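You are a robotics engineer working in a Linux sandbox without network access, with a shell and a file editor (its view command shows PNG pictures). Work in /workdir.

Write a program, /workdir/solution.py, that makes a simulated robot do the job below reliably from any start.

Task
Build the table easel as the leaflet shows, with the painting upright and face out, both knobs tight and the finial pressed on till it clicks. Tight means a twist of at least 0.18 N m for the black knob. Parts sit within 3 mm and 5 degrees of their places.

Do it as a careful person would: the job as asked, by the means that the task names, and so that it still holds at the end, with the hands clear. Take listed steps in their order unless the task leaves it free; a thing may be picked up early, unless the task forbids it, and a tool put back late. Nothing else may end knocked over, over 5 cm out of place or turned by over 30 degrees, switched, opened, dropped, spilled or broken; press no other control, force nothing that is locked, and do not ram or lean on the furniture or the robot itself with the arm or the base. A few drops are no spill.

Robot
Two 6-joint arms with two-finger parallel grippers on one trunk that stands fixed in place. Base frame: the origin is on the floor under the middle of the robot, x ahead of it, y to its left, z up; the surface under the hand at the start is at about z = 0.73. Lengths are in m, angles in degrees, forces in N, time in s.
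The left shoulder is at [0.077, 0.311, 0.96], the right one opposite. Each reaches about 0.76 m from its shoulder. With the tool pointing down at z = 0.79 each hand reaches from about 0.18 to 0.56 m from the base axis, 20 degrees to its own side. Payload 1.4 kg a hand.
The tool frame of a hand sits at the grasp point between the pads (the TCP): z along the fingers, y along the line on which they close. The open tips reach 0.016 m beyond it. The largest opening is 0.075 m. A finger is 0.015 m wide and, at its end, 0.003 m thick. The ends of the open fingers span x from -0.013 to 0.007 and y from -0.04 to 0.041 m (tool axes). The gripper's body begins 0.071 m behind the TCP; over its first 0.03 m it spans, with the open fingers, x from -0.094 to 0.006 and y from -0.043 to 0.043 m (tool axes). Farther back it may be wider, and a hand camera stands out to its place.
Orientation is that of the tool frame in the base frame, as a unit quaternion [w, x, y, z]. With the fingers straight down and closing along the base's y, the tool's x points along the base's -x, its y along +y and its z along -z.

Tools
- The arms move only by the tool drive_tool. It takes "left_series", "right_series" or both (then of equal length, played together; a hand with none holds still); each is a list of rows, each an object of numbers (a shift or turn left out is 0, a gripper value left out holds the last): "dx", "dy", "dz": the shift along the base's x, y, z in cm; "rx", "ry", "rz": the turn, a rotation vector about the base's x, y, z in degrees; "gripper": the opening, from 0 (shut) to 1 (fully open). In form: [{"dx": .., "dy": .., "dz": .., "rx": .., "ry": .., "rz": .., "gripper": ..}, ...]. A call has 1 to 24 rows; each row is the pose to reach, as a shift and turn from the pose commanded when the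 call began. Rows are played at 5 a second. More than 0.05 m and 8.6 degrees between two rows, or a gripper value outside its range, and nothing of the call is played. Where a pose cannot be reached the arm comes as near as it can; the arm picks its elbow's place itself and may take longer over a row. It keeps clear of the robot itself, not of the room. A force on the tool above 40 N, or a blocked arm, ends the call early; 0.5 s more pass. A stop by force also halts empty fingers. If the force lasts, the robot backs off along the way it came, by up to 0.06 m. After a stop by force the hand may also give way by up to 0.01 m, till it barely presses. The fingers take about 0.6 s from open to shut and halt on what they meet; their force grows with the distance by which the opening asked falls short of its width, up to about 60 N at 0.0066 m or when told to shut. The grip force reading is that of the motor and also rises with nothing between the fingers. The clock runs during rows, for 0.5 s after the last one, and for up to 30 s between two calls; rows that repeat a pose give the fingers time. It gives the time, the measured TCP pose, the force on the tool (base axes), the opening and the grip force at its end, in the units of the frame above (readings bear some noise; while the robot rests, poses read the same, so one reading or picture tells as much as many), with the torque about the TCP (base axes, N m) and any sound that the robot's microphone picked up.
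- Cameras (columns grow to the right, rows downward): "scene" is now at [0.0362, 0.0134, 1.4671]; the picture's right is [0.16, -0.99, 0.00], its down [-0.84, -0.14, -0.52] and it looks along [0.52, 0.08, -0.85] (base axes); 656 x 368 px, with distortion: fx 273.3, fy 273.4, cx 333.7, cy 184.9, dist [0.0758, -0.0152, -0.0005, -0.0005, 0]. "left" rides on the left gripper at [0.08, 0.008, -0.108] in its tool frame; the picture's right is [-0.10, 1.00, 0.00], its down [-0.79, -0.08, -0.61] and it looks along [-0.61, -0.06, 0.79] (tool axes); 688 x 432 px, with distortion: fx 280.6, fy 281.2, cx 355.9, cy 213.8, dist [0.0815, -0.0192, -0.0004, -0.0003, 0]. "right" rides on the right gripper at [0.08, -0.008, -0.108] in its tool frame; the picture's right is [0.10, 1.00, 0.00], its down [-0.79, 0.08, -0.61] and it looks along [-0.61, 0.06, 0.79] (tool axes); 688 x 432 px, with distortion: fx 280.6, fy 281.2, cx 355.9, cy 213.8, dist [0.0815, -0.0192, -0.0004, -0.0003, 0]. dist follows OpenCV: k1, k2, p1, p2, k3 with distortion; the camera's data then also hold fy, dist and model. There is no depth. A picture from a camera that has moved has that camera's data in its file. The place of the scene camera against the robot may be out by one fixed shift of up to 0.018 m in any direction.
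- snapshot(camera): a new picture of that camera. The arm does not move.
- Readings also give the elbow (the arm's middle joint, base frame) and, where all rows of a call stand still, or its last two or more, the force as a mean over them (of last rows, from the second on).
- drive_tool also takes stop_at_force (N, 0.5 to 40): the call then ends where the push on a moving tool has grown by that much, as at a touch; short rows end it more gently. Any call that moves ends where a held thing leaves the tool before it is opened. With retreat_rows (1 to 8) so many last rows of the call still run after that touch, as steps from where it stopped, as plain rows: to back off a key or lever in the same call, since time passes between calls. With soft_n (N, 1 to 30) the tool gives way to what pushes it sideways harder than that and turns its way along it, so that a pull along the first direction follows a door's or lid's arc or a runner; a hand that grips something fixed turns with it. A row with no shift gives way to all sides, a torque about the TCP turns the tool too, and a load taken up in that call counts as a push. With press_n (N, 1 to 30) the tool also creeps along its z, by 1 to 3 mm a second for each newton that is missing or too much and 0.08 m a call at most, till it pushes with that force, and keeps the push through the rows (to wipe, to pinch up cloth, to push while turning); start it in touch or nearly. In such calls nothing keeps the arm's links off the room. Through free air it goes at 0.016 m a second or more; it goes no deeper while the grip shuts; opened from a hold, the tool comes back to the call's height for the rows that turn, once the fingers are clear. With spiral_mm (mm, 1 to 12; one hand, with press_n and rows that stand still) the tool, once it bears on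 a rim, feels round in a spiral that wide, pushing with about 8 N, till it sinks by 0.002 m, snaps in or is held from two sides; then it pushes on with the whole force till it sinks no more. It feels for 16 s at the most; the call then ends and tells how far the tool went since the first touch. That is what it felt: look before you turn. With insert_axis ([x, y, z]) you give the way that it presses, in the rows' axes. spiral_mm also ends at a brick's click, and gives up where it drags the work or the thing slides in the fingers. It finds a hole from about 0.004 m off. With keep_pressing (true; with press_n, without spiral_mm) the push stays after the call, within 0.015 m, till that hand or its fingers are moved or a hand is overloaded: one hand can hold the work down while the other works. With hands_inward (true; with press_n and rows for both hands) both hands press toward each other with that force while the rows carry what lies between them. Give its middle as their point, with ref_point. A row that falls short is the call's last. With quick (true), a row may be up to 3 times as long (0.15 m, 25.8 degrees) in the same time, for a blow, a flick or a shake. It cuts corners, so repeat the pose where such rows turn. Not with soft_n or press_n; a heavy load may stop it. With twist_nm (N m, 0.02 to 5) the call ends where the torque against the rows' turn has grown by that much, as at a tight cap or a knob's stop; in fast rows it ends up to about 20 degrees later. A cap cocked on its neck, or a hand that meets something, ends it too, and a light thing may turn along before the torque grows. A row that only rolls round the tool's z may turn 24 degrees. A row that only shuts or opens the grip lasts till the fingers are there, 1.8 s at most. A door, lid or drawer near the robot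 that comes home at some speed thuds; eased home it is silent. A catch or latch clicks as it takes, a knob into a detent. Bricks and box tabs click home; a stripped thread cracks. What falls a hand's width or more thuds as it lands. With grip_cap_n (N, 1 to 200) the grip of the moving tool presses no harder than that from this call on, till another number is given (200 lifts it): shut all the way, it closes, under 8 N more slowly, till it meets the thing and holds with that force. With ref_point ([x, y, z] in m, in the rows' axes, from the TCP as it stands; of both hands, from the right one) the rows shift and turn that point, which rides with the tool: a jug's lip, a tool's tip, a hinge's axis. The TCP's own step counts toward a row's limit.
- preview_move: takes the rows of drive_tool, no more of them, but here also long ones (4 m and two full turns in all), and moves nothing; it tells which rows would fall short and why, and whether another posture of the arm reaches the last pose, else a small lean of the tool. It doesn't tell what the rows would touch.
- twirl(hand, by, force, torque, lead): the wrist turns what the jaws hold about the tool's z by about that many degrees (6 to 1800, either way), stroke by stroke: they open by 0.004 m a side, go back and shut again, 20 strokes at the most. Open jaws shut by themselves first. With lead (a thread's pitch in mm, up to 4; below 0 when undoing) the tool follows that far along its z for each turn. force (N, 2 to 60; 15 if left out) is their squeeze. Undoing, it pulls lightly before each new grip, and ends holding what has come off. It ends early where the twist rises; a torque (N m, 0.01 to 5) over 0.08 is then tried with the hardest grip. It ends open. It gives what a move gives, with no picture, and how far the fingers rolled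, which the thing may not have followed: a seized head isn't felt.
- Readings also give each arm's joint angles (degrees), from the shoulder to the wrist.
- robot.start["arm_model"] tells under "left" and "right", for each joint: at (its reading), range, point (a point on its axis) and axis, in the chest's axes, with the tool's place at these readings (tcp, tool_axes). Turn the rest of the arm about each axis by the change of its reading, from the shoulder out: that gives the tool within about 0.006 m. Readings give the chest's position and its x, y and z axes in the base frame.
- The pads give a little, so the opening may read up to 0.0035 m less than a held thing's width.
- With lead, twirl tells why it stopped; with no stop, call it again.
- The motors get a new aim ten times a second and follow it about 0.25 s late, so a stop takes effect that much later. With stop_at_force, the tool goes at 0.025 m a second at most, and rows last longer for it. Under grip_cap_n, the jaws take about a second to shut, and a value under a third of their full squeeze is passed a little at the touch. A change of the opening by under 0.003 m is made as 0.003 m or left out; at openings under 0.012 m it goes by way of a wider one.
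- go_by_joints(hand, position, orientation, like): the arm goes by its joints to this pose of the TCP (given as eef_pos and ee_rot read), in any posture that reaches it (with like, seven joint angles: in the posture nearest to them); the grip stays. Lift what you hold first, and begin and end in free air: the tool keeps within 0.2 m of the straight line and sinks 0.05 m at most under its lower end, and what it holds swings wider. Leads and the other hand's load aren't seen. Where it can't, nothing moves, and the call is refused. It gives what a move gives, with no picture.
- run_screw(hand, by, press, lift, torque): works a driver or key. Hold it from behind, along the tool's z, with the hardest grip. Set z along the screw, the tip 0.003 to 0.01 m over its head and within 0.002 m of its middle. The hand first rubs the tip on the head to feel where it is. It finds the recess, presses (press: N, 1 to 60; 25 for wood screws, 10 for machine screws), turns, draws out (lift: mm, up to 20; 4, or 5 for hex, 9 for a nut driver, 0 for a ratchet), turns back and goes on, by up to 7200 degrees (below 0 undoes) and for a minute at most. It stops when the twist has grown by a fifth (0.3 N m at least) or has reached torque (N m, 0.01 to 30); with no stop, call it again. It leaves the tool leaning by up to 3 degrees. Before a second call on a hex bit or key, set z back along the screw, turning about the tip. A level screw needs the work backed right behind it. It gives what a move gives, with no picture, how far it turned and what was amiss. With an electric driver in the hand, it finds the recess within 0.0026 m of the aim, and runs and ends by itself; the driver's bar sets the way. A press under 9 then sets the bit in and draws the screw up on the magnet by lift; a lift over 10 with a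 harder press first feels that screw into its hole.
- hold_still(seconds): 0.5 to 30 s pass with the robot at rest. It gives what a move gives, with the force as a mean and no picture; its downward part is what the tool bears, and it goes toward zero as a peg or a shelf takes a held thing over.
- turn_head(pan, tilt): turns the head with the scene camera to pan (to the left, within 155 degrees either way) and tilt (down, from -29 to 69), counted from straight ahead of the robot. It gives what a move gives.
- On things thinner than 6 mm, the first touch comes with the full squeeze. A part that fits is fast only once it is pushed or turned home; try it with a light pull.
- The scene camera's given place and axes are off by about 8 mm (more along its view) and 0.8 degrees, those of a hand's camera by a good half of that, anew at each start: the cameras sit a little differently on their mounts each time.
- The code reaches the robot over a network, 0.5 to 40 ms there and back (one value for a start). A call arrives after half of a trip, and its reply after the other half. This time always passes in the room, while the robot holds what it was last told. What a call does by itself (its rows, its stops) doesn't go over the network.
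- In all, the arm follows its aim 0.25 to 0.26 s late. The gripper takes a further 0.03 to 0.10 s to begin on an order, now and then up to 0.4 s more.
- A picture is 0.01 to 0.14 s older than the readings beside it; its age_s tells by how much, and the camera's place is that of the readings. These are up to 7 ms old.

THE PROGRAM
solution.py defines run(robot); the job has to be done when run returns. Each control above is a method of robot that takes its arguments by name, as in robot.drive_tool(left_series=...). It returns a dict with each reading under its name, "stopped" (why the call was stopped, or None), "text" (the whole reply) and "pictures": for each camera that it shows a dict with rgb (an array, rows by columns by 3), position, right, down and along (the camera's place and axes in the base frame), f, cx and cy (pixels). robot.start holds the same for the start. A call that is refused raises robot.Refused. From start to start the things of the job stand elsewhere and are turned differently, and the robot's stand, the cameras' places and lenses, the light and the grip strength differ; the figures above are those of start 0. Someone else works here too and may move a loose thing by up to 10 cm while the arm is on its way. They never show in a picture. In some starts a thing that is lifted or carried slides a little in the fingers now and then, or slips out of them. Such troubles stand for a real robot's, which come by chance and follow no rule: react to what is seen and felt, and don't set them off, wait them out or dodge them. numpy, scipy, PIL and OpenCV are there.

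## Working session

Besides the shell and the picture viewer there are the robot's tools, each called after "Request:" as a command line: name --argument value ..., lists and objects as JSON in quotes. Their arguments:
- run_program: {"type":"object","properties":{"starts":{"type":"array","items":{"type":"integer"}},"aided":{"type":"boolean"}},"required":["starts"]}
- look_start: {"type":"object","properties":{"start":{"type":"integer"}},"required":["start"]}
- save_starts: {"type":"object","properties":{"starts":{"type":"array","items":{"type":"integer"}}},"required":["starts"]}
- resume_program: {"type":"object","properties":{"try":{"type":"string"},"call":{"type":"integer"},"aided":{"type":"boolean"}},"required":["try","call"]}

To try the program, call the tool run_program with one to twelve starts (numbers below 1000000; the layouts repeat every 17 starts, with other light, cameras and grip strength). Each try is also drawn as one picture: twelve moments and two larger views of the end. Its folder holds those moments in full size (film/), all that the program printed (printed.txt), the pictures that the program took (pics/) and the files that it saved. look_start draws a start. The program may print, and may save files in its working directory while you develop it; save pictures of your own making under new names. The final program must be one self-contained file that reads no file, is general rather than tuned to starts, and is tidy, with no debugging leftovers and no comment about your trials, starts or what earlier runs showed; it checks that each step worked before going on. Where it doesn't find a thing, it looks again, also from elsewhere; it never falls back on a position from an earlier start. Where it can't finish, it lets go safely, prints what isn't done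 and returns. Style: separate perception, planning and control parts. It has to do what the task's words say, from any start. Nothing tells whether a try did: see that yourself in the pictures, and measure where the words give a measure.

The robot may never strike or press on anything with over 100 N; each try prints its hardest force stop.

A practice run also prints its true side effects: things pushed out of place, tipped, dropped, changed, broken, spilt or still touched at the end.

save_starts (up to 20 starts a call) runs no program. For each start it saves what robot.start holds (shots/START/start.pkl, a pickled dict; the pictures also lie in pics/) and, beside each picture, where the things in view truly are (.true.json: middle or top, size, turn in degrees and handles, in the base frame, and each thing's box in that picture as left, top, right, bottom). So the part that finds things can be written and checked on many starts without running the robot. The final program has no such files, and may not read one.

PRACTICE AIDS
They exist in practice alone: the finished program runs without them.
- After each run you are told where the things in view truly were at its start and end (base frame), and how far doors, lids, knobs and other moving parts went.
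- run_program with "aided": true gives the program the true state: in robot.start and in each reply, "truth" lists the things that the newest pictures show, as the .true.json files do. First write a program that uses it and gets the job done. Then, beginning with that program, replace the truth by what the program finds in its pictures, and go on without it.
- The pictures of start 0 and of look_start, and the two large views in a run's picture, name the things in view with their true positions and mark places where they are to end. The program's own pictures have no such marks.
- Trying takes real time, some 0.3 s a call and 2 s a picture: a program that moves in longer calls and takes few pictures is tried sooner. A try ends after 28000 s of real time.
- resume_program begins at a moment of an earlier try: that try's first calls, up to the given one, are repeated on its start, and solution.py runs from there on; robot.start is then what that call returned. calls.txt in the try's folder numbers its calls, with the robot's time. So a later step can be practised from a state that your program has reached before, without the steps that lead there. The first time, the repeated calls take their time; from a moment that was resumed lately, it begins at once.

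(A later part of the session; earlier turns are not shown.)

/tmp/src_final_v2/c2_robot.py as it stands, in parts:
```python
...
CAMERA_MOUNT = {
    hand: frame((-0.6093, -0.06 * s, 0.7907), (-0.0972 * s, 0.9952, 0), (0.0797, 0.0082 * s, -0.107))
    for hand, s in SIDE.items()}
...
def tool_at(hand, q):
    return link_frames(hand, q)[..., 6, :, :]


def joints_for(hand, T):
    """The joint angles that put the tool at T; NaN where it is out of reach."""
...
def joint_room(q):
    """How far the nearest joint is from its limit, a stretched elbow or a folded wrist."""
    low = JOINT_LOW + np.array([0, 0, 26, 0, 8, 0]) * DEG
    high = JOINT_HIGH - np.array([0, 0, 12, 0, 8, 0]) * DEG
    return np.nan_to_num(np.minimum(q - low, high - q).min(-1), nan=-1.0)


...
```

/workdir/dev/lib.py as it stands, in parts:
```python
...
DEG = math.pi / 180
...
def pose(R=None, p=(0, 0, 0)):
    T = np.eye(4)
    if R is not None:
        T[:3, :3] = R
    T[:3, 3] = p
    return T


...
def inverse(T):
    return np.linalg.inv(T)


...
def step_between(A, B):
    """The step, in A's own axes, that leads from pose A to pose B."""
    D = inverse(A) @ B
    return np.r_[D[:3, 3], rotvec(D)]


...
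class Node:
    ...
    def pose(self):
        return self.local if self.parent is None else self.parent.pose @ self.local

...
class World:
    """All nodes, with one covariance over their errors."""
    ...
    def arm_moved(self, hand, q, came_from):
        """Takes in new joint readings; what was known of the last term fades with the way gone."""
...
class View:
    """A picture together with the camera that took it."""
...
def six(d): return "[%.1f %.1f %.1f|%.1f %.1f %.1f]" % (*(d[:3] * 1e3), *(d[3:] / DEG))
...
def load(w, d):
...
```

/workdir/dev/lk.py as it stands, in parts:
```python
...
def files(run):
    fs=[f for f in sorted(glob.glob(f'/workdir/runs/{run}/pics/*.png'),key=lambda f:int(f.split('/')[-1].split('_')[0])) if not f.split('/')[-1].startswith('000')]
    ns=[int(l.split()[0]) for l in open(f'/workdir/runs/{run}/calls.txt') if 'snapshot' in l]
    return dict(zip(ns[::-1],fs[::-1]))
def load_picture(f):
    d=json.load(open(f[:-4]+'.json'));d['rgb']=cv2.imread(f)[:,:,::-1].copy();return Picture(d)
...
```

View /tmp/lk_a.png

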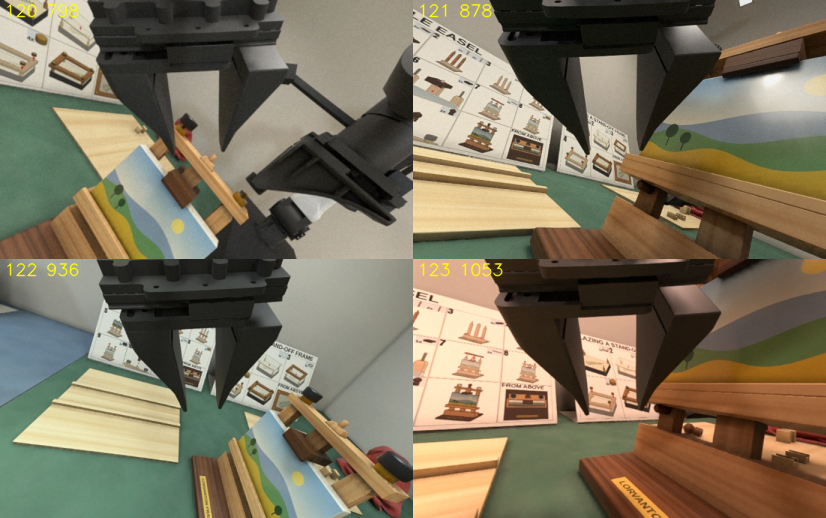

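View /tmp/lk_b.png

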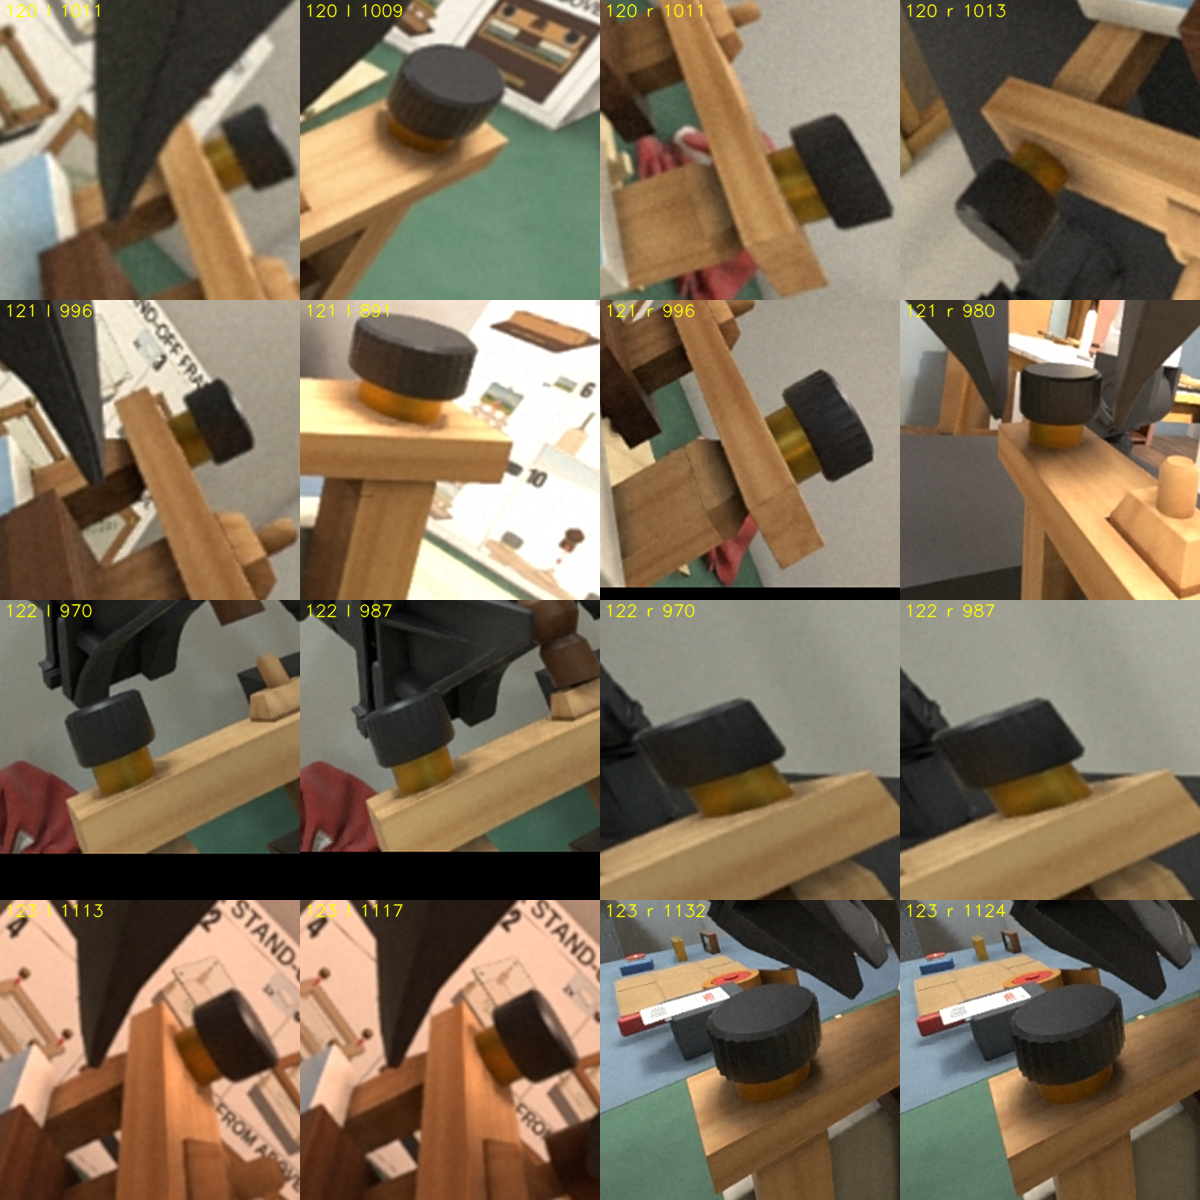

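Request:
run_program --starts '[124,125,126,127]'

```text
start 124: the program ran to its end; ended at 2317 s after 1158 calls; force stops 0; side effects: none; picture: runs/052_start124/film.png
truly, at the start (base frame, m): easel base middle [0.504, 0.07, 0.756], turned -80.0 degrees; easel upright middle [0.538, 0.233, 0.752], turned -90.0 degrees; stop peg middle [0.418, -0.125, 0.749], turned -86.0 degrees; brass collar middle [0.507, -0.149, 0.74], turned 88.0 degrees; easel upright middle [0.538, 0.287, 0.752], turned -90.0 degrees; stop peg middle [0.421, -0.175, 0.749], turned -86.0 degrees; brass collar middle [0.375, -0.22, 0.739], turned 72.0 degrees; easel mast middle [0.539, 0.343, 0.752], turned -90.0 degrees; easel ledge middle [0.515, 0.529, 0.751], turned -157.0 degrees; top rail middle [0.544, 0.421, 0.751], turned 178.0 degrees; landscape painting middle [0.53, -0.318, 0.791], turned -176.0 degrees; canvas holder middle [0.616, -0.142, 0.746], turned 94.0 degrees; black knob middle [0.529, -0.233, 0.744], turned -28.0 degrees; black knob middle [0.402, -0.357, 0.744], turned 174.0 degrees; walnut finial middle [0.593, -0.281, 0.747], turned -126.0 degrees; red team shirt middle [0.516, -0.489, 0.765], its own corners (two of the hem, then the upper outer ends) [[0.436, -0.483, 0.732], [0.515, -0.463, 0.731], [0.534, -0.587, 0.731], [0.456, -0.416, 0.733]], the middle of its top edge [0.608, -0.541, 0.732], 18% lying open
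truly, at the end (base frame, m): easel base middle [0.342, 0.052, 0.756], turned 172.0 degrees; easel upright middle [0.403, 0.019, 0.869], turned 172.0 degrees; stop peg middle [0.275, 0.051, 0.799], turned 174.0 degrees; easel upright middle [0.274, 0.037, 0.869], turned 172.0 degrees; stop peg middle [0.405, 0.032, 0.799], turned 178.0 degrees; brass collar middle [0.27, 0.016, 0.979], turned 11.0 degrees; easel mast middle [0.338, 0.028, 0.87], turned 172.0 degrees; easel ledge middle [0.341, 0.046, 0.815], turned 172.0 degrees; top rail middle [0.336, 0.009, 0.968], turned 172.0 degrees; landscape painting middle [0.34, 0.043, 0.874], turned 172.0 degrees; canvas holder middle [0.337, 0.024, 0.931], turned 172.0 degrees; black knob middle [0.4, -0.004, 0.992], turned 113.0 degrees; black knob middle [0.271, 0.014, 0.992], turned -7.0 degrees; walnut finial middle [0.335, 0.003, 1.001], turned 19.0 degrees; shipping label middle [0.383, 0.661, 0.805], turned -90.0 degrees; red team shirt middle [0.516, -0.489, 0.765], its own corners (two of the hem, then the upper outer ends) [[0.436, -0.483, 0.732], [0.515, -0.463, 0.731], [0.534, -0.587, 0.731], [0.456, -0.416, 0.733]], the middle of its top edge [0.608, -0.541, 0.732], 18% lying open
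right peg: the right peg is not at its place
right peg: no hand can reach the right peg
right peg: no hand can reach the right peg
right peg: no hand can reach the right peg
right peg: the right peg is not at its place
right peg: no hand can reach the right peg
right peg: no hand can reach the right peg
right peg: no hand can reach the right peg
right peg: no hand can reach the right peg
right peg: no hand can reach the right peg
right peg: no hand can reach the right peg
right peg: no hand can reach the right peg
right knob: the right arm did not get where it was sent
Not done: right peg

start 125: the program ran to its end; ended at 1409 s after 767 calls; force stops 1, the hardest at 49 N; side effects: te knob is still touched; picture: runs/052_start125/film.png
truly, at the start (base frame, m): easel base middle [0.554, 0.102, 0.756], turned 2.0 degrees; easel upright middle [0.449, 0.248, 0.752], turned -91.0 degrees; stop peg middle [0.483, -0.109, 0.749], turned -90.0 degrees; brass collar middle [0.426, -0.156, 0.734], turned 117.0 degrees; easel upright middle [0.449, 0.302, 0.752], turned -91.0 degrees; stop peg middle [0.483, -0.159, 0.749], turned -90.0 degrees; brass collar middle [0.468, -0.269, 0.74], turned 82.0 degrees; easel mast middle [0.451, 0.358, 0.752], turned -91.0 degrees; easel ledge middle [0.447, 0.496, 0.754], turned -1.0 degrees; top rail middle [0.446, 0.421, 0.751], turned -1.0 degrees; landscape painting middle [0.583, -0.309, 0.791], turned 180.0 degrees; canvas holder middle [0.68, -0.139, 0.746], turned 90.0 degrees; black knob middle [0.466, -0.34, 0.744], turned 161.0 degrees; black knob middle [0.629, -0.22, 0.744], turned 46.0 degrees; walnut finial middle [0.502, -0.207, 0.747], turned 116.0 degrees; red team shirt middle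 [0.566, -0.489, 0.765], its own corners (two of the hem, then the upper outer ends) [[0.486, -0.483, 0.732], [0.565, -0.463, 0.731], [0.584, -0.587, 0.731], [0.506, -0.416, 0.733]], the middle of its top edge [0.658, -0.541, 0.732], 18% lying open
truly, at the end (base frame, m): easel base middle [0.329, 0.178, 0.772], turned -87.0 degrees; easel upright middle [0.346, 0.101, 0.879], turned -87.0 degrees; brass collar middle [0.357, 0.089, 0.991], turned -151.0 degrees; easel upright middle [0.338, 0.231, 0.893], turned -87.0 degrees; brass collar middle [0.346, 0.219, 1.005], turned -93.0 degrees; easel mast middle [0.342, 0.166, 0.887], turned -87.0 degrees; easel ledge middle [0.33, 0.171, 0.831], turned -87.0 degrees; top rail middle [0.35, 0.155, 0.987], turned 94.0 degrees; landscape painting middle [0.325, 0.165, 0.89], turned -87.0 degrees; canvas holder middle [0.339, 0.16, 0.948], turned -87.0 degrees; black knob middle [0.347, 0.216, 1.023], turned 109.0 degrees; ribbed parts board middle [0.445, 0.376, 0.737], turned -91.0 degrees; shipping label middle [0.433, 0.661, 0.805], turned -90.0 degrees; label feeder middle [0.459, 0.661, 0.767], turned -90.0 degrees
left collar: the collar is not where it was
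left knob: the right arm cannot reach that far
left knob: the right arm did not get where it was sent
left knob: the right arm did not get where it was sent
left knob: the right arm did not get where it was sent
left knob: the right arm did not get where it was sent
left knob: the right arm did not get where it was sent
left knob: the right arm did not get where it was sent
Giving up: operands could not be broadcast together with shapes (2,6) (3,6) 
Giving up: the right arm was stopped: stopped in row 21 (right hand): the force on the tool passed its limit at 49 N (the readings are from after the stop); the commanded pose is now the measured one
Not done: left knob, right knob, finial

start 126: the program ran to its end; ended at 2458 s after 1365 calls; force stops 0; side effects: none; picture: runs/052_start126/film.png
truly, at the start (base frame, m): easel base middle [0.513, 0.111, 0.756], turned 6.0 degrees; easel upright middle [0.53, 0.244, 0.752], turned -90.0 degrees; stop peg middle [0.433, -0.109, 0.749], turned -90.0 degrees; brass collar middle [0.374, -0.106, 0.734], turned 118.0 degrees; easel upright middle [0.53, 0.298, 0.752], turned -90.0 degrees; stop peg middle [0.433, -0.159, 0.749], turned -90.0 degrees; brass collar middle [0.466, -0.346, 0.74], turned 149.0 degrees; easel mast middle [0.531, 0.354, 0.752], turned -90.0 degrees; easel ledge middle [0.467, 0.509, 0.753], turned -166.0 degrees; top rail middle [0.525, 0.417, 0.751], turned 0.0 degrees; landscape painting middle [0.533, -0.309, 0.791], turned 180.0 degrees; canvas holder middle [0.63, -0.139, 0.746], turned 90.0 degrees; black knob middle [0.417, -0.199, 0.744], turned 11.0 degrees; black knob middle [0.6, -0.226, 0.744], turned -96.0 degrees; walnut finial middle [0.54, -0.274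, 0.747], turned 177.0 degrees; red team shirt middle [0.516, -0.489, 0.765], its own corners (two of the hem, then the upper outer ends) [[0.436, -0.483, 0.732], [0.515, -0.463, 0.731], [0.534, -0.587, 0.731], [0.456, -0.416, 0.733]], the middle of its top edge [0.608, -0.541, 0.732], 18% lying open
truly, at the end (base frame, m): easel base middle [0.312, 0.075, 0.756], turned 171.0 degrees; brass collar middle [0.239, 0.041, 0.979], turned -179.0 degrees; easel upright middle [0.243, 0.062, 0.869], turned 171.0 degrees; easel mast middle [0.307, 0.051, 0.87], turned 171.0 degrees; easel ledge middle [0.311, 0.068, 0.815], turned 170.0 degrees; top rail middle [0.304, 0.033, 0.968], turned -10.0 degrees; landscape painting middle [0.311, 0.066, 0.874], turned 171.0 degrees; canvas holder middle [0.307, 0.047, 0.931], turned 171.0 degrees; black knob middle [0.368, 0.018, 0.992], turned 167.0 degrees; black knob middle [0.239, 0.039, 0.992], turned 77.0 degrees; walnut finial middle [0.303, 0.026, 1.001], turned 11.0 degrees; shipping label middle [0.383, 0.661, 0.805], turned -90.0 degrees; red team shirt middle [0.516, -0.489, 0.765], its own corners (two of the hem, then the upper outer ends) [[0.436, -0.483, 0.732], [0.515, -0.463, 0.731], [0.534, -0.587, 0.731], [0.456, -0.416, 0.733]], the middle of its top edge [0.608, -0.541, 0.732], 18% lying open; label feeder middle [0.409, 0.661, 0.767], turned -90.0 degrees; ribbed parts board middle [0.525, 0.372, 0.737], turned -90.0 degrees; fittings board middle [0.533, -0.21, 0.745], turned -90.0 degrees
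mast: the mast does not go in
mast: the mast does not go in
mast: the mast does not go in
ledge: the ledge had to be pushed within reach
The easel is built.

start 127: the program ran to its end; ended at 2342 s after 1144 calls; force stops 0; side effects: none; picture: runs/052_start127/film.png
truly, at the start (base frame, m): easel base middle [0.454, 0.078, 0.756], turned -86.0 degrees; easel upright middle [0.551, 0.234, 0.752], turned -95.0 degrees; stop peg middle [0.429, -0.101, 0.749], turned -93.0 degrees; brass collar middle [0.546, -0.258, 0.74], turned -66.0 degrees; easel upright middle [0.556, 0.288, 0.752], turned -95.0 degrees; stop peg middle [0.426, -0.15, 0.749], turned -93.0 degrees; brass collar middle [0.4, -0.275, 0.74], turned 33.0 degrees; easel mast middle [0.562, 0.343, 0.752], turned -95.0 degrees; easel ledge middle [0.615, 0.541, 0.75], turned -51.0 degrees; top rail middle [0.561, 0.407, 0.751], turned -5.0 degrees; landscape painting middle [0.519, -0.305, 0.791], turned 177.0 degrees; canvas holder middle [0.624, -0.14, 0.746], turned 87.0 degrees; black knob middle [0.467, -0.256, 0.744], turned 7.0 degrees; black knob middle [0.406, -0.19, 0.744], turned 98.0 degrees; walnut finial middle [0.4, -0.324, 0.747], turned -121.0 degrees; fittings board middle [0.524, -0.205, 0.745], turned -93.0 degrees
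truly, at the end (base frame, m): easel base middle [0.406, 0.088, 0.756], turned -171.0 degrees; easel upright middle [0.345, 0.054, 0.869], turned -172.0 degrees; brass collar middle [0.348, 0.034, 0.979], turned 151.0 degrees; easel mast middle [0.41, 0.064, 0.87], turned -171.0 degrees; easel ledge middle [0.407, 0.082, 0.815], turned -171.0 degrees; top rail middle [0.413, 0.045, 0.968], turned 8.0 degrees; landscape painting middle [0.409, 0.08, 0.874], turned -172.0 degrees; canvas holder middle [0.41, 0.06, 0.93], turned -171.0 degrees; black knob middle [0.348, 0.032, 0.992], turned 140.0 degrees; black knob middle [0.478, 0.052, 0.992], turned 171.0 degrees; walnut finial middle [0.413, 0.039, 1.001], turned -137.0 degrees; shipping label middle [0.383, 0.661, 0.805], turned -90.0 degrees; red team shirt middle [0.516, -0.489, 0.765], its own corners (two of the hem, then the upper outer ends) [[0.436, -0.483, 0.732], [0.515, -0.463, 0.731], [0.534, -0.587, 0.731], [0.456, -0.416, 0.733]], the middle of its top edge [0.608, -0.541, 0.732], 18% lying open; label feeder middle [0.409, 0.661, 0.767], turned -90.0 degrees; ribbed parts board middle [0.557, 0.362, 0.737], turned -95.0 degrees; fittings board middle [0.524, -0.205, 0.745], turned -93.0 degrees
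ledge: the ledge is not where it was
ledge: the ledge had to be pushed within reach
ledge: the ledge had to be pushed within reach
ledge: the ledge had to be pushed within reach
The easel is built.
```

```bash
cd /workdir/dev; cat raw.py lk.py | head -70; sed -n '670,770p' ../runs/052_start125/calls.txt | awk '{printf "%s:%s:%s  ", $1,$2,substr($4,1,5)}'; echo; python - <<'E'
from lk import *
F=files('052_start125');print([(n,F[n].split('_')[-1][0]) for n in sorted(F) if n>660])
E
```

```text
from lk import *
run=sys.argv[1];ns=list(map(int,sys.argv[2:]));F=files(run)
ims=[cv2.resize(cv2.imread(F[n]),(688,432)).copy() for n in ns]
print([F[n].split('/')[-1] for n in ns])
sheet(ims,'/tmp/lk.png',3 if len(ns)>4 else 2,0.8 if len(ns)>4 else 1.0,ns)
from tools import *
import sys
def looks(run):
    tr=pickle.load(open(f'/workdir/runs/{run}/trace.pkl','rb'));return {t[4]:t for t in tr if t[0]=='look'}
def files(run):
    fs=[f for f in sorted(glob.glob(f'/workdir/runs/{run}/pics/*.png'),key=lambda f:int(f.split('/')[-1].split('_')[0])) if not f.split('/')[-1].startswith('000')]
    ns=[int(l.split()[0]) for l in open(f'/workdir/runs/{run}/calls.txt') if 'snapshot' in l]
    return dict(zip(ns[::-1],fs[::-1]))
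def load_picture(f):
    d=json.load(open(f[:-4]+'.json'));d['rgb']=cv2.imread(f)[:,:,::-1].copy();return Picture(d)
def view_of(run,L,n):
    t=L[n];w=load(World(),t[2]);h=w.hands[t[1]];f=files(run)[n];assert t[1] in f
    return View(w,load_picture(f),h.camera),[w.things[i] for i in t[3]]
if __name__=='__main__':
    run=sys.argv[1];L=looks(run);ims=[];ns=list(map(int,sys.argv[2:]))
    for n in ns:
        v,wanted=view_of(run,L,n);w=v.world
        near=[t for t in w.things if t.known and np.linalg.norm(t.middle-v.pose[:3,3])<0.4+t.shape.radius]
        f=v.check(near);ims.append(draw(v,near,marks=f))
    sheet(ims,'/tmp/lk.png',2,1.0,ns)
670:1227.6:snaps  671:1233.5:drive  672:1233.5:snaps  673:1233.8:snaps  674:1239.3:drive  675:1239.3:snaps  676:1244.0:drive  677:1244.1:snaps  678:1248.5:drive  679:1253.1:drive  680:1254.0:drive  681:1254.0:snaps  682:1256.0:drive  683:1256.0:snaps  684:1257.9:drive  685:1259.6:drive  686:1261.4:drive  687:1263.3:drive  688:1264.2:drive  689:1266.4:drive  690:1266.4:snaps  691:1270.0:drive  692:1273.4:drive  693:1275.3:drive  694:1275.3:snaps  695:1280.9:drive  696:1280.9:snaps  697:1282.8:drive  698:1284.8:drive  699:1284.8:snaps  700:1285.0:snaps  701:1288.5:drive  702:1291.7:drive  703:1291.7:snaps  704:1297.0:drive  705:1297.1:snaps  706:1301.0:drive  707:1303.9:drive  708:1303.9:snaps  709:1308.0:drive  710:1311.5:drive  711:1311.6:snaps  712:1318.2:drive  713:1320.2:drive  714:1321.7:drive  715:1321.7:snaps  716:1322.3:snaps  717:1328.0:drive  718:1328.0:snaps  719:1333.8:drive  720:1333.8:snaps  721:1337.7:drive  722:1340.8:drive  723:1340.9:snaps  724:1342.6:drive  725:1342.6:snaps  726:1343.1:snaps  727:1347.2:drive  728:1350.1:drive  729:1350.1:snaps  730:1354.2:drive  731:1357.4:drive  732:1357.4:snaps  733:1361.3:drive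  734:1364.6:drive  735:1364.6:snaps  736:1364.9:snaps  737:1367.8:drive  738:1368.6:go_by  739:1370.5:drive  740:1370.6:snaps  741:1372.4:drive  742:1373.2:go_by  743:1374.7:drive  744:1374.7:snaps  745:1376.5:drive  746:1377.3:go_by  747:1379.1:drive  748:1379.1:snaps  749:1380.9:drive  750:1381.7:go_by  751:1383.2:drive  752:1383.2:snaps  753:1385.6:drive  754:1386.4:go_by  755:1388.0:drive  756:1388.0:snaps  757:1389.9:drive  758:1390.7:go_by  759:1392.0:drive  760:1392.0:snaps  761:1393.9:drive  762:1394.6:go_by  763:1399.8:drive  764:1404.8:drive  765:1405.5:go_by  766:1406.3:go_by  767:1409.0:drive  
[(661, 'r'), (663, 'r'), (665, 'r'), (667, 'r'), (670, 'r'), (672, 'r'), (673, 's'), (675, 'r'), (677, 'r'), (681, 'r'), (683, 'r'), (690, 'r'), (694, 'r'), (696, 'l'), (699, 'r'), (700, 'l'), (703, 'r'), (705, 'l'), (708, 'l'), (711, 'l'), (715, 'r'), (716, 'l'), (718, 'l'), (720, 'l'), (723, 'l'), (725, 'r'), (726, 'l'), (729, 'l'), (732, 'l'), (735, 'l'), (736, 's'), (740, 's'), (744, 's'), (748, 's'), (752, 's'), (756, 's'), (760, 's')]
```

View /workdir/runs/052_start125/film.png

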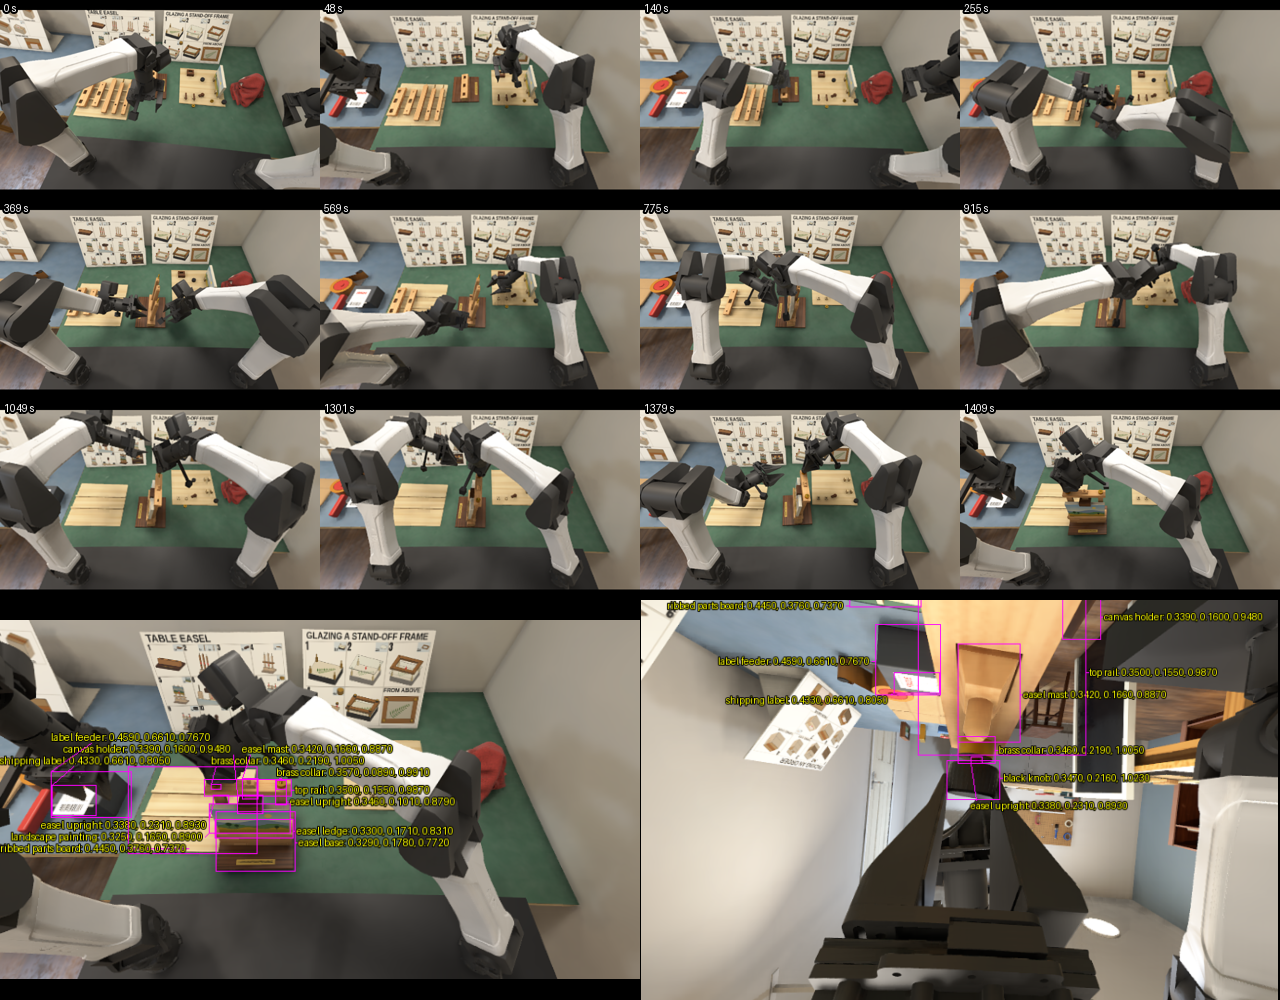

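```bash
cd /workdir/dev; python raw.py 052_start125 699 715 716 720 723 725 726 729 735
```

```text
['746_right.png', '763_right.png', '764_left.png', '768_left.png', '771_left.png', '773_right.png', '774_left.png', '777_left.png', '783_left.png']
```

View /tmp/lk.png

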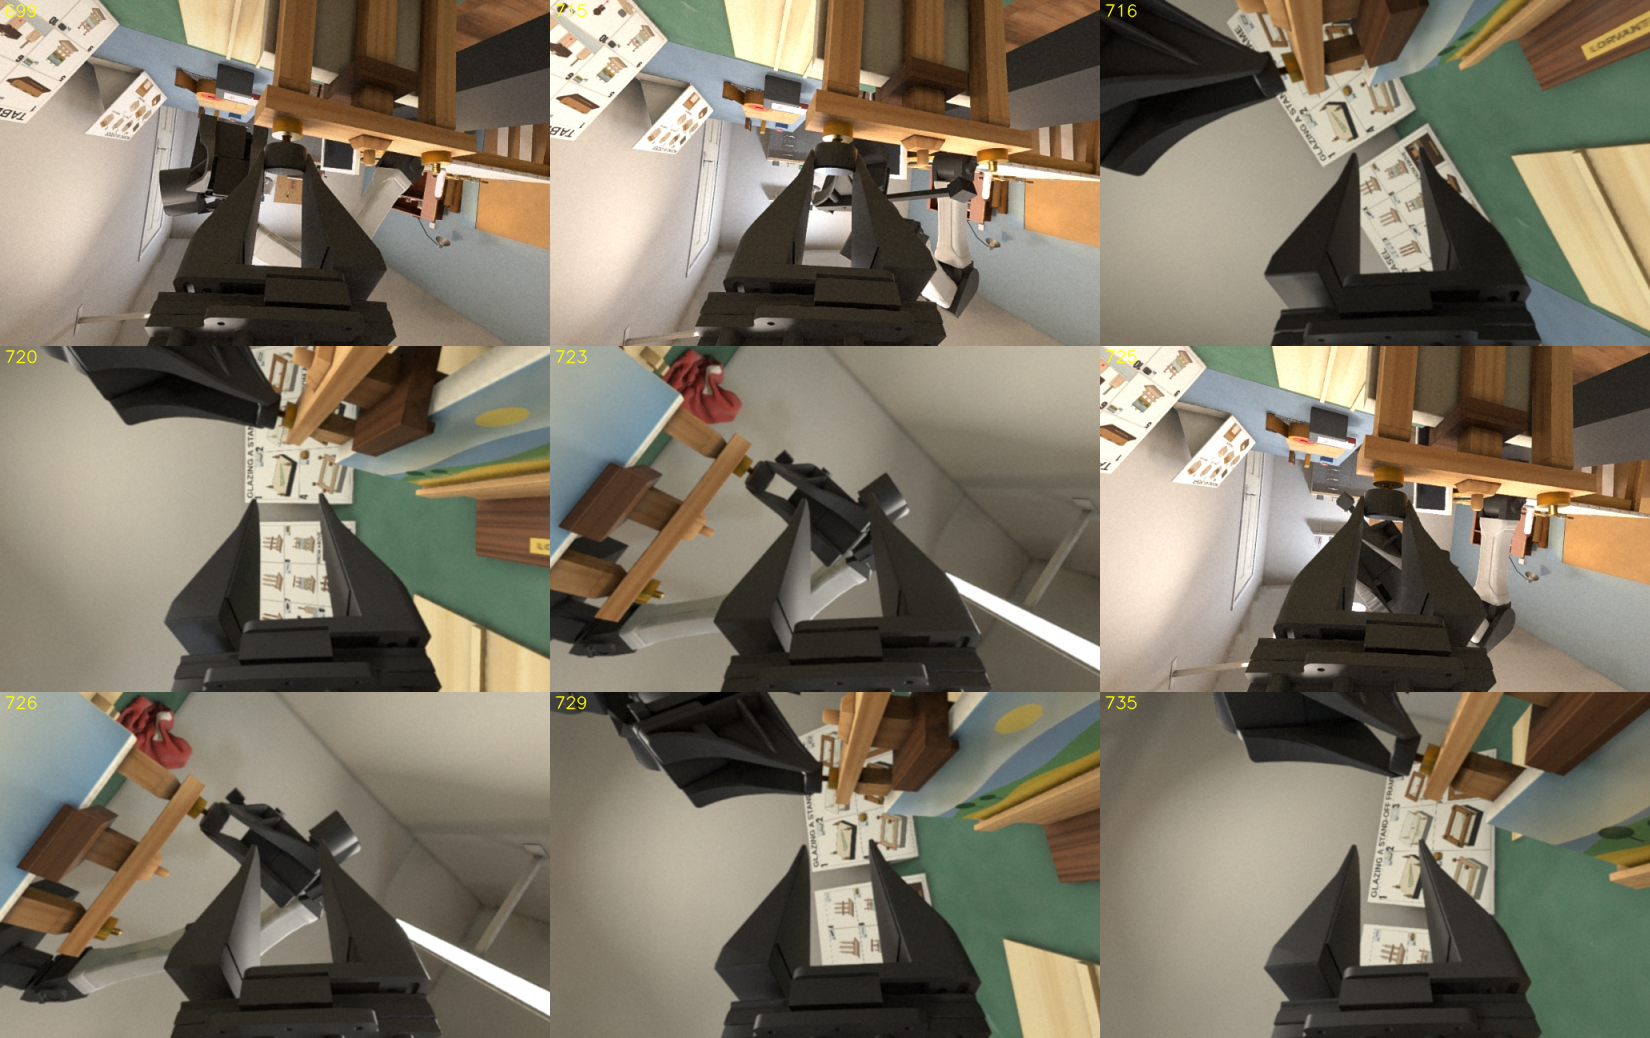

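```bash
cd /workdir/dev; sed -n '/^JOINT_LOW/,/^def gravity_torques/p' src/c2_robot.py; cat > q8.py <<'E'
from lk import *
F=files('052_start125')
def cam(n):
    d=json.load(open(F[n][:-4]+'.json'));return pose(Rotation.from_matrix(np.c_[d['right'],d['down'],d['along']]).as_matrix(),d['position'])
def setq(w,n):
    h=w.hands[F[n].split('_')[-1][:-4]];w.arm_moved(h,joints_for(h.name,cam(n)@inverse(CAMERA_MOUNT[h.name])),np.zeros(6));return h
def view(w,n):
    h=setq(w,n);p=load_picture(F[n]);h.lens=p;return View(w,p,h.camera)
if __name__=='__main__':
    w=World()
    for n in (681,683,690,694,699,703,715,725):
        h=setq(w,n);print(n,(h.q/DEG).round(1),tool_at('right',h.q)[:3,3].round(4).tolist(),tool_at('right',h.q)[:3,2],joint_room(h.q)/DEG)
    print(six(step_between(cam(715),cam(725))))
E
python q8.py; sed -n '/^class MotionPlanner/,/def judge_view/p' src/i_motion.py
```

```text
JOINT_LOW = np.array([-148, -88, 2, -88, 2, -118]) * DEG
JOINT_HIGH = np.array([173, 118, 175, 88, 178, 118]) * DEG
STIFFNESS = np.array([80, 80, 80, 10, 10, 10.0])
TOOL_OFFSET = np.array([0.044, 0, 0.1663])
FULL_OPENING = 0.075
CAMERA_MOUNT = {
    hand: frame((-0.6093, -0.06 * s, 0.7907), (-0.0972 * s, 0.9952, 0), (0.0797, 0.0082 * s, -0.107))
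    for hand, s in SIDE.items()}
SHOULDER = {hand: shift(0.06, 0.3 * s, 0.96) for hand, s in SIDE.items()}


def joint_axes(hand):
    s = SIDE[hand]
    return np.array([-s * Z, Y, Y, Y, -s * X, -s * Z])


def link_frames(hand, q):
    """The poses of the six links and of the tool: ... x 7 x 4 x 4."""
    q = np.asarray(q, float) - (0, 0, 0, 0, math.pi / 2, 0)
    origins = (SHOULDER[hand][:3, 3], (0.02, 0, 0), (0, 0, 0.264), (-0.06, 0, 0.245), (0, 0, 0.074), (0, 0, 0))
    frames, T = [], np.eye(4)
    for j, (origin, axis) in enumerate(zip(origins, joint_axes(hand))):
        K = np.zeros((4, 4))
        K[:3, :3] = skew(axis)
        angle = q[..., j, None, None]
        T = T @ (pose(None, origin) + np.sin(angle) * K + (1 - np.cos(angle)) * (K @ K))
        frames.append(T)
    return np.stack(frames + [T @ pose(None, TOOL_OFFSET)], -3)


def tool_at(hand, q):
    return link_frames(hand, q)[..., 6, :, :]


def joints_for(hand, T):
    """The joint angles that put the tool at T; NaN where it is out of reach."""
    s, R = SIDE[hand], T[..., :3, :3]
    wrist = T[..., :3, 3] - R @ TOOL_OFFSET - SHOULDER[hand][:3, 3]
    swing = np.arctan2(wrist[..., 1], wrist[..., 0])
    cos, sin = np.cos(swing)[..., None], np.sin(swing)[..., None]
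    ahead, aside = cos * R[..., 0, :] + sin * R[..., 1, :], cos * R[..., 1, :] - sin * R[..., 0, :]
    pitch = (np.arctan2(ahead[..., 2], R[..., 2, 2]) + math.pi / 3) % (2 * math.pi) - math.pi / 3
    r = np.hypot(wrist[..., 0], wrist[..., 1]) - 0.02 - 0.074 * np.sin(pitch)
    z = wrist[..., 2] - 0.074 * np.cos(pitch)
    upper, lower = 0.264, math.hypot(0.06, 0.245)
    c = (r * r + z * z - upper ** 2 - lower ** 2) / (2 * upper * lower)
    bend = np.arccos(np.where(np.abs(c) <= 1, c, np.nan))
    shoulder = np.arctan2(r, z) - np.arctan2(lower * np.sin(bend), upper + lower * c)
    elbow = bend + math.atan2(0.06, 0.245)
    return np.stack([-s * swing, shoulder, elbow, pitch - shoulder - elbow,
                     math.pi / 2 + s * np.arcsin(np.clip(aside[..., 2], -1, 1)),
                     -s * np.arctan2(aside[..., 0], aside[..., 1])], -1)


def joint_room(q):
    """How far the nearest joint is from its limit, a stretched elbow or a folded wrist."""
    low = JOINT_LOW + np.array([0, 0, 26, 0, 8, 0]) * DEG
    high = JOINT_HIGH - np.array([0, 0, 12, 0, 8, 0]) * DEG
    return np.nan_to_num(np.minimum(q - low, high - q).min(-1), nan=-1.0)


def world_axes(hand, frames):
    return np.einsum("...jab,jb->...ja", frames[..., :6, :3, :3], joint_axes(hand))


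def jacobian(hand, q):
    """The tool's step, in its own axes, for a turn of each joint: 6 x 6."""
    frames = link_frames(hand, q)
    axes, R = world_axes(hand, frames), frames[6, :3, :3]
    return np.c_[np.cross(axes, frames[6, :3, 3] - frames[:6, :3, 3]) @ R, axes @ R].T


def torques_for(hand, q, point, force):
    """The torques with which the joints make the hand push at a point."""
    frames = link_frames(hand, q)
    return np.sum(world_axes(hand, frames) * np.cross(point - frames[..., :6, :3, 3], force), -1)


def gravity_torques(hand, q, load=0.0):
681 [ 6.7 47.5 94.7 -6.2 85.8 -0.8] [0.6023, -0.225, 0.7788] [ 0.68  0.15 -0.72] 66.70716096500612
683 [ 6.7 51.  91.2 -5.1 85.8 -0.9] [0.6086, -0.2234, 0.7638] [ 0.67  0.15 -0.73] 63.23687912331266
690 [ 6.8 53.1 84.2 -0.3 86.2 -0.6] [0.6276, -0.2219, 0.7734] [ 0.67  0.15 -0.73] 56.17692048879706
694 [ 24.   45.7  40.   81.   37.5 -68.9] [0.4562, -0.0064, 1.0168] [-0.19  0.78 -0.59] 7.035065777941307
699 [ 24.4  43.8  46.5  75.7  38.1 -68.5] [0.4562, -0.0046, 1.0029] [-0.19  0.78 -0.6 ] 12.316641557961626
703 [ 44.1  42.4  42.9  77.4 124.7  76.6] [0.4588, 0.0034, 1.0074] [ 0.57 -0.24 -0.78] 10.647765629657963
715 [ 24.   52.1  29.4  87.5  39.8 -69.7] [0.464, -0.0093, 1.0068] [-0.2   0.75 -0.63] 0.480066530751426
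725 [ 23.2  57.3  20.3  92.2  36.9 -72.2] [0.4696, -0.0067, 1.0078] [-0.22  0.78 -0.59] -7.696248410374306
[-9.1 -5.2 1.1|-2.7 1.3 -0.8]
class MotionPlanner:
    def __init__(self, world):
        self.world = world
        self.random = np.random.default_rng(0)

    def space(self, without=None, arm=None, more=()):
        """The room and all things at rest, maybe without one of them and with one arm and its load."""
        things = [thing for thing in self.world.things if thing.known and thing is not without and thing.holder in (None, arm)]
        placed = self.world.room + [(thing.shape, thing.pose) for thing in things] + list(more)
        return Space(placed + (arm_shapes(arm.frames, arm.opening) if arm else []), self.world.clutter)

    def body(self, hand):
        """The balls of a hand and of what it holds."""
        held = self.world.held_by(hand)
        return np.concatenate([hand_balls(hand.opening)] + ([place_balls(held.local, held.kind.balls)] if held else []))

    def clearance(self, hand, q, space, table=True):
        return space.clearance(arm_balls(hand.frames_at(q), np.r_[self.body(hand), BETWEEN_FINGERS]), table=table)

    def detours(self, hand, start, goal, count):
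        """Postures to go by: the two ends lifted and drawn back, and others between and around them."""
        normal = self.random.normal
        tools = tool_at(hand.name, np.array([start, goal]))[self.random.integers(2, size=count)]
        back = np.abs(normal(size=(count, 1))) * 0.06 * tools[:, :3, 2]
        aside = np.c_[normal(size=(count, 2)) * 0.04, np.abs(normal(size=count)) * 0.2]
        tools[:, :3, 3] += aside * self.random.random((count, 1)) - back
        between = start + self.random.random((count, 1)) * (goal - start)
        between += self.random.random((count, 1)) * (RAISED - between) * (0, 1, 1, 0.5, 0.5, 0) + normal(size=(count, 6)) * 18 * DEG
        postures = np.r_[joints_for(hand.name, tools), between]
        return self.random.permutation(postures[joint_room(postures) > 3 * DEG])

    def path(self, hand, goal):
        """Postures between which the arm can go straight to the goal, clear of everything, or None."""
        if not np.all(np.isfinite(goal)):
            raise Setback(f"the {hand.name} arm cannot reach that far")
        space = self.space(arm=self.world.other(hand))
        ends = np.array([hand.q, goal])
        at_ends = self.clearance(hand, ends, space)

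        def advance(a, b, leeway):
            """The farthest posture on the straight way from a to b that the arm gets to."""
            postures = np.linspace(a, b, 2 + int(np.abs(a - b) @ JOINT_REACH / 0.012))
            away = np.linalg.norm((postures[:, None] - ends) * JOINT_REACH, axis=2)
            needed = np.minimum((at_ends - 1.5 * MM + 5 * leeway * away).min(1), leeway)
            for k in range(0, len(postures), 14):
                blocked = self.clearance(hand, postures[k:k + 14], space) <= needed[k:k + 14]
                if blocked.any():
                    return postures[max(k + blocked.argmax() - 3, 0)]
            return b

        for count, leeway in ((40, 1.5 * LEEWAY), (150, LEEWAY), (200, 0.7 * LEEWAY), (300, 0.45 * LEEWAY)):
            way = join_trees(ends, self.detours(hand, *ends, count), functools.partial(advance, leeway=leeway))
            if way is not None:
                return straightened(way, lambda a, b: advance(a, b, leeway) is b)[1:]
        return None

    def way_out(self, hand, length):
        """The pose to which an open hand best draws back from what it has let go."""
        tool, space = hand.pose, self.space(arm=self.world.other(hand))
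        x, _, z = tool[:3, :3].T
        ways = unit([-z, -z + 0.5 * x, -z - 0.5 * x, -z + 0.6 * Z, -z + 2 * Z, Z])
        for share in (1, 0.7, 0.45):
            tools = np.array([[shift(*way * share * length * t) @ tool for t in (0.2, 0.4, 0.7, 1)] for way in ways])
            good = np.flatnonzero(joint_room(hand.rough_joints(tools)).min(1) > min(2 * DEG, joint_room(hand.q) - 0.7 * DEG))
            if len(good):
                gaps = space.clearance(arm_balls(hand.frames_for(tools[good]), self.body(hand)), 0.01)
                return tools[good[np.argmax(gaps.min(1) + 0.2 * gaps.mean(1) + 1.5 * MM * (good == 0))], -1]
        return tool

    def in_the_way(self, hand, tools):
        """Whether the other arm is too near to where this one would be with its tool at some poses."""
        other, frames = self.world.other(hand), hand.frames_for(np.array(tools))
        balls = arm_balls(frames[np.isfinite(frames).all((1, 2, 3))], self.body(hand))
        return Space(arm_shapes(other.frames, other.opening)).clearance(balls, table=False).min(initial=1) < LEEWAY

    def outlooks(self, hand, focus, space, distances, count, shunned=()):
        """Free postures, unlike each other, in which the hand's camera has the focus in plain sight and is at no shunned place."""
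        tries = 6000
        toward = unit(self.random.normal(size=(tries, 3)))
        toward[:, 2] = np.abs(toward[:, 2])
        distance = self.random.uniform(*distances, (tries, 1))
        aside = np.c_[self.random.uniform(-0.5, 0.5, tries), self.random.uniform(-0.5, -0.1, tries), np.ones(tries)]
        cameras = frame(-toward, self.random.normal(size=(tries, 3)), focus + toward * distance) @ inverse(frame(aside, X))
        postures = hand.rough_joints(cameras @ inverse(hand.camera.local))
        is_new = np.all(np.linalg.norm(cameras[:, None, :3, 3] - np.reshape(shunned, (-1, 3)), axis=2) > 0.07, axis=1)
        good = np.flatnonzero((joint_room(postures) > 5 * DEG) & is_new)[:900]
        sight = focus + toward[good, None] * np.linspace(0.045, distance[good, 0], 10, axis=1)[..., None]
        good = good[space.clearance(np.concatenate([sight, np.zeros(sight.shape[:2] + (1,))], 2), clutter=False) > 3 * MM]
        good = good[self.clearance(hand, postures[good], space) > 1.4 * LEEWAY] if len(good) else good
        effort = distance[good, 0] + 0.05 * np.linalg.norm((postures[good] - hand.q) * JOINT_REACH, axis=1)
        return postures[good[distinct(toward[good], -effort, 0.3, count)]]

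    def judge_view(self, hand, posture, judge):
```

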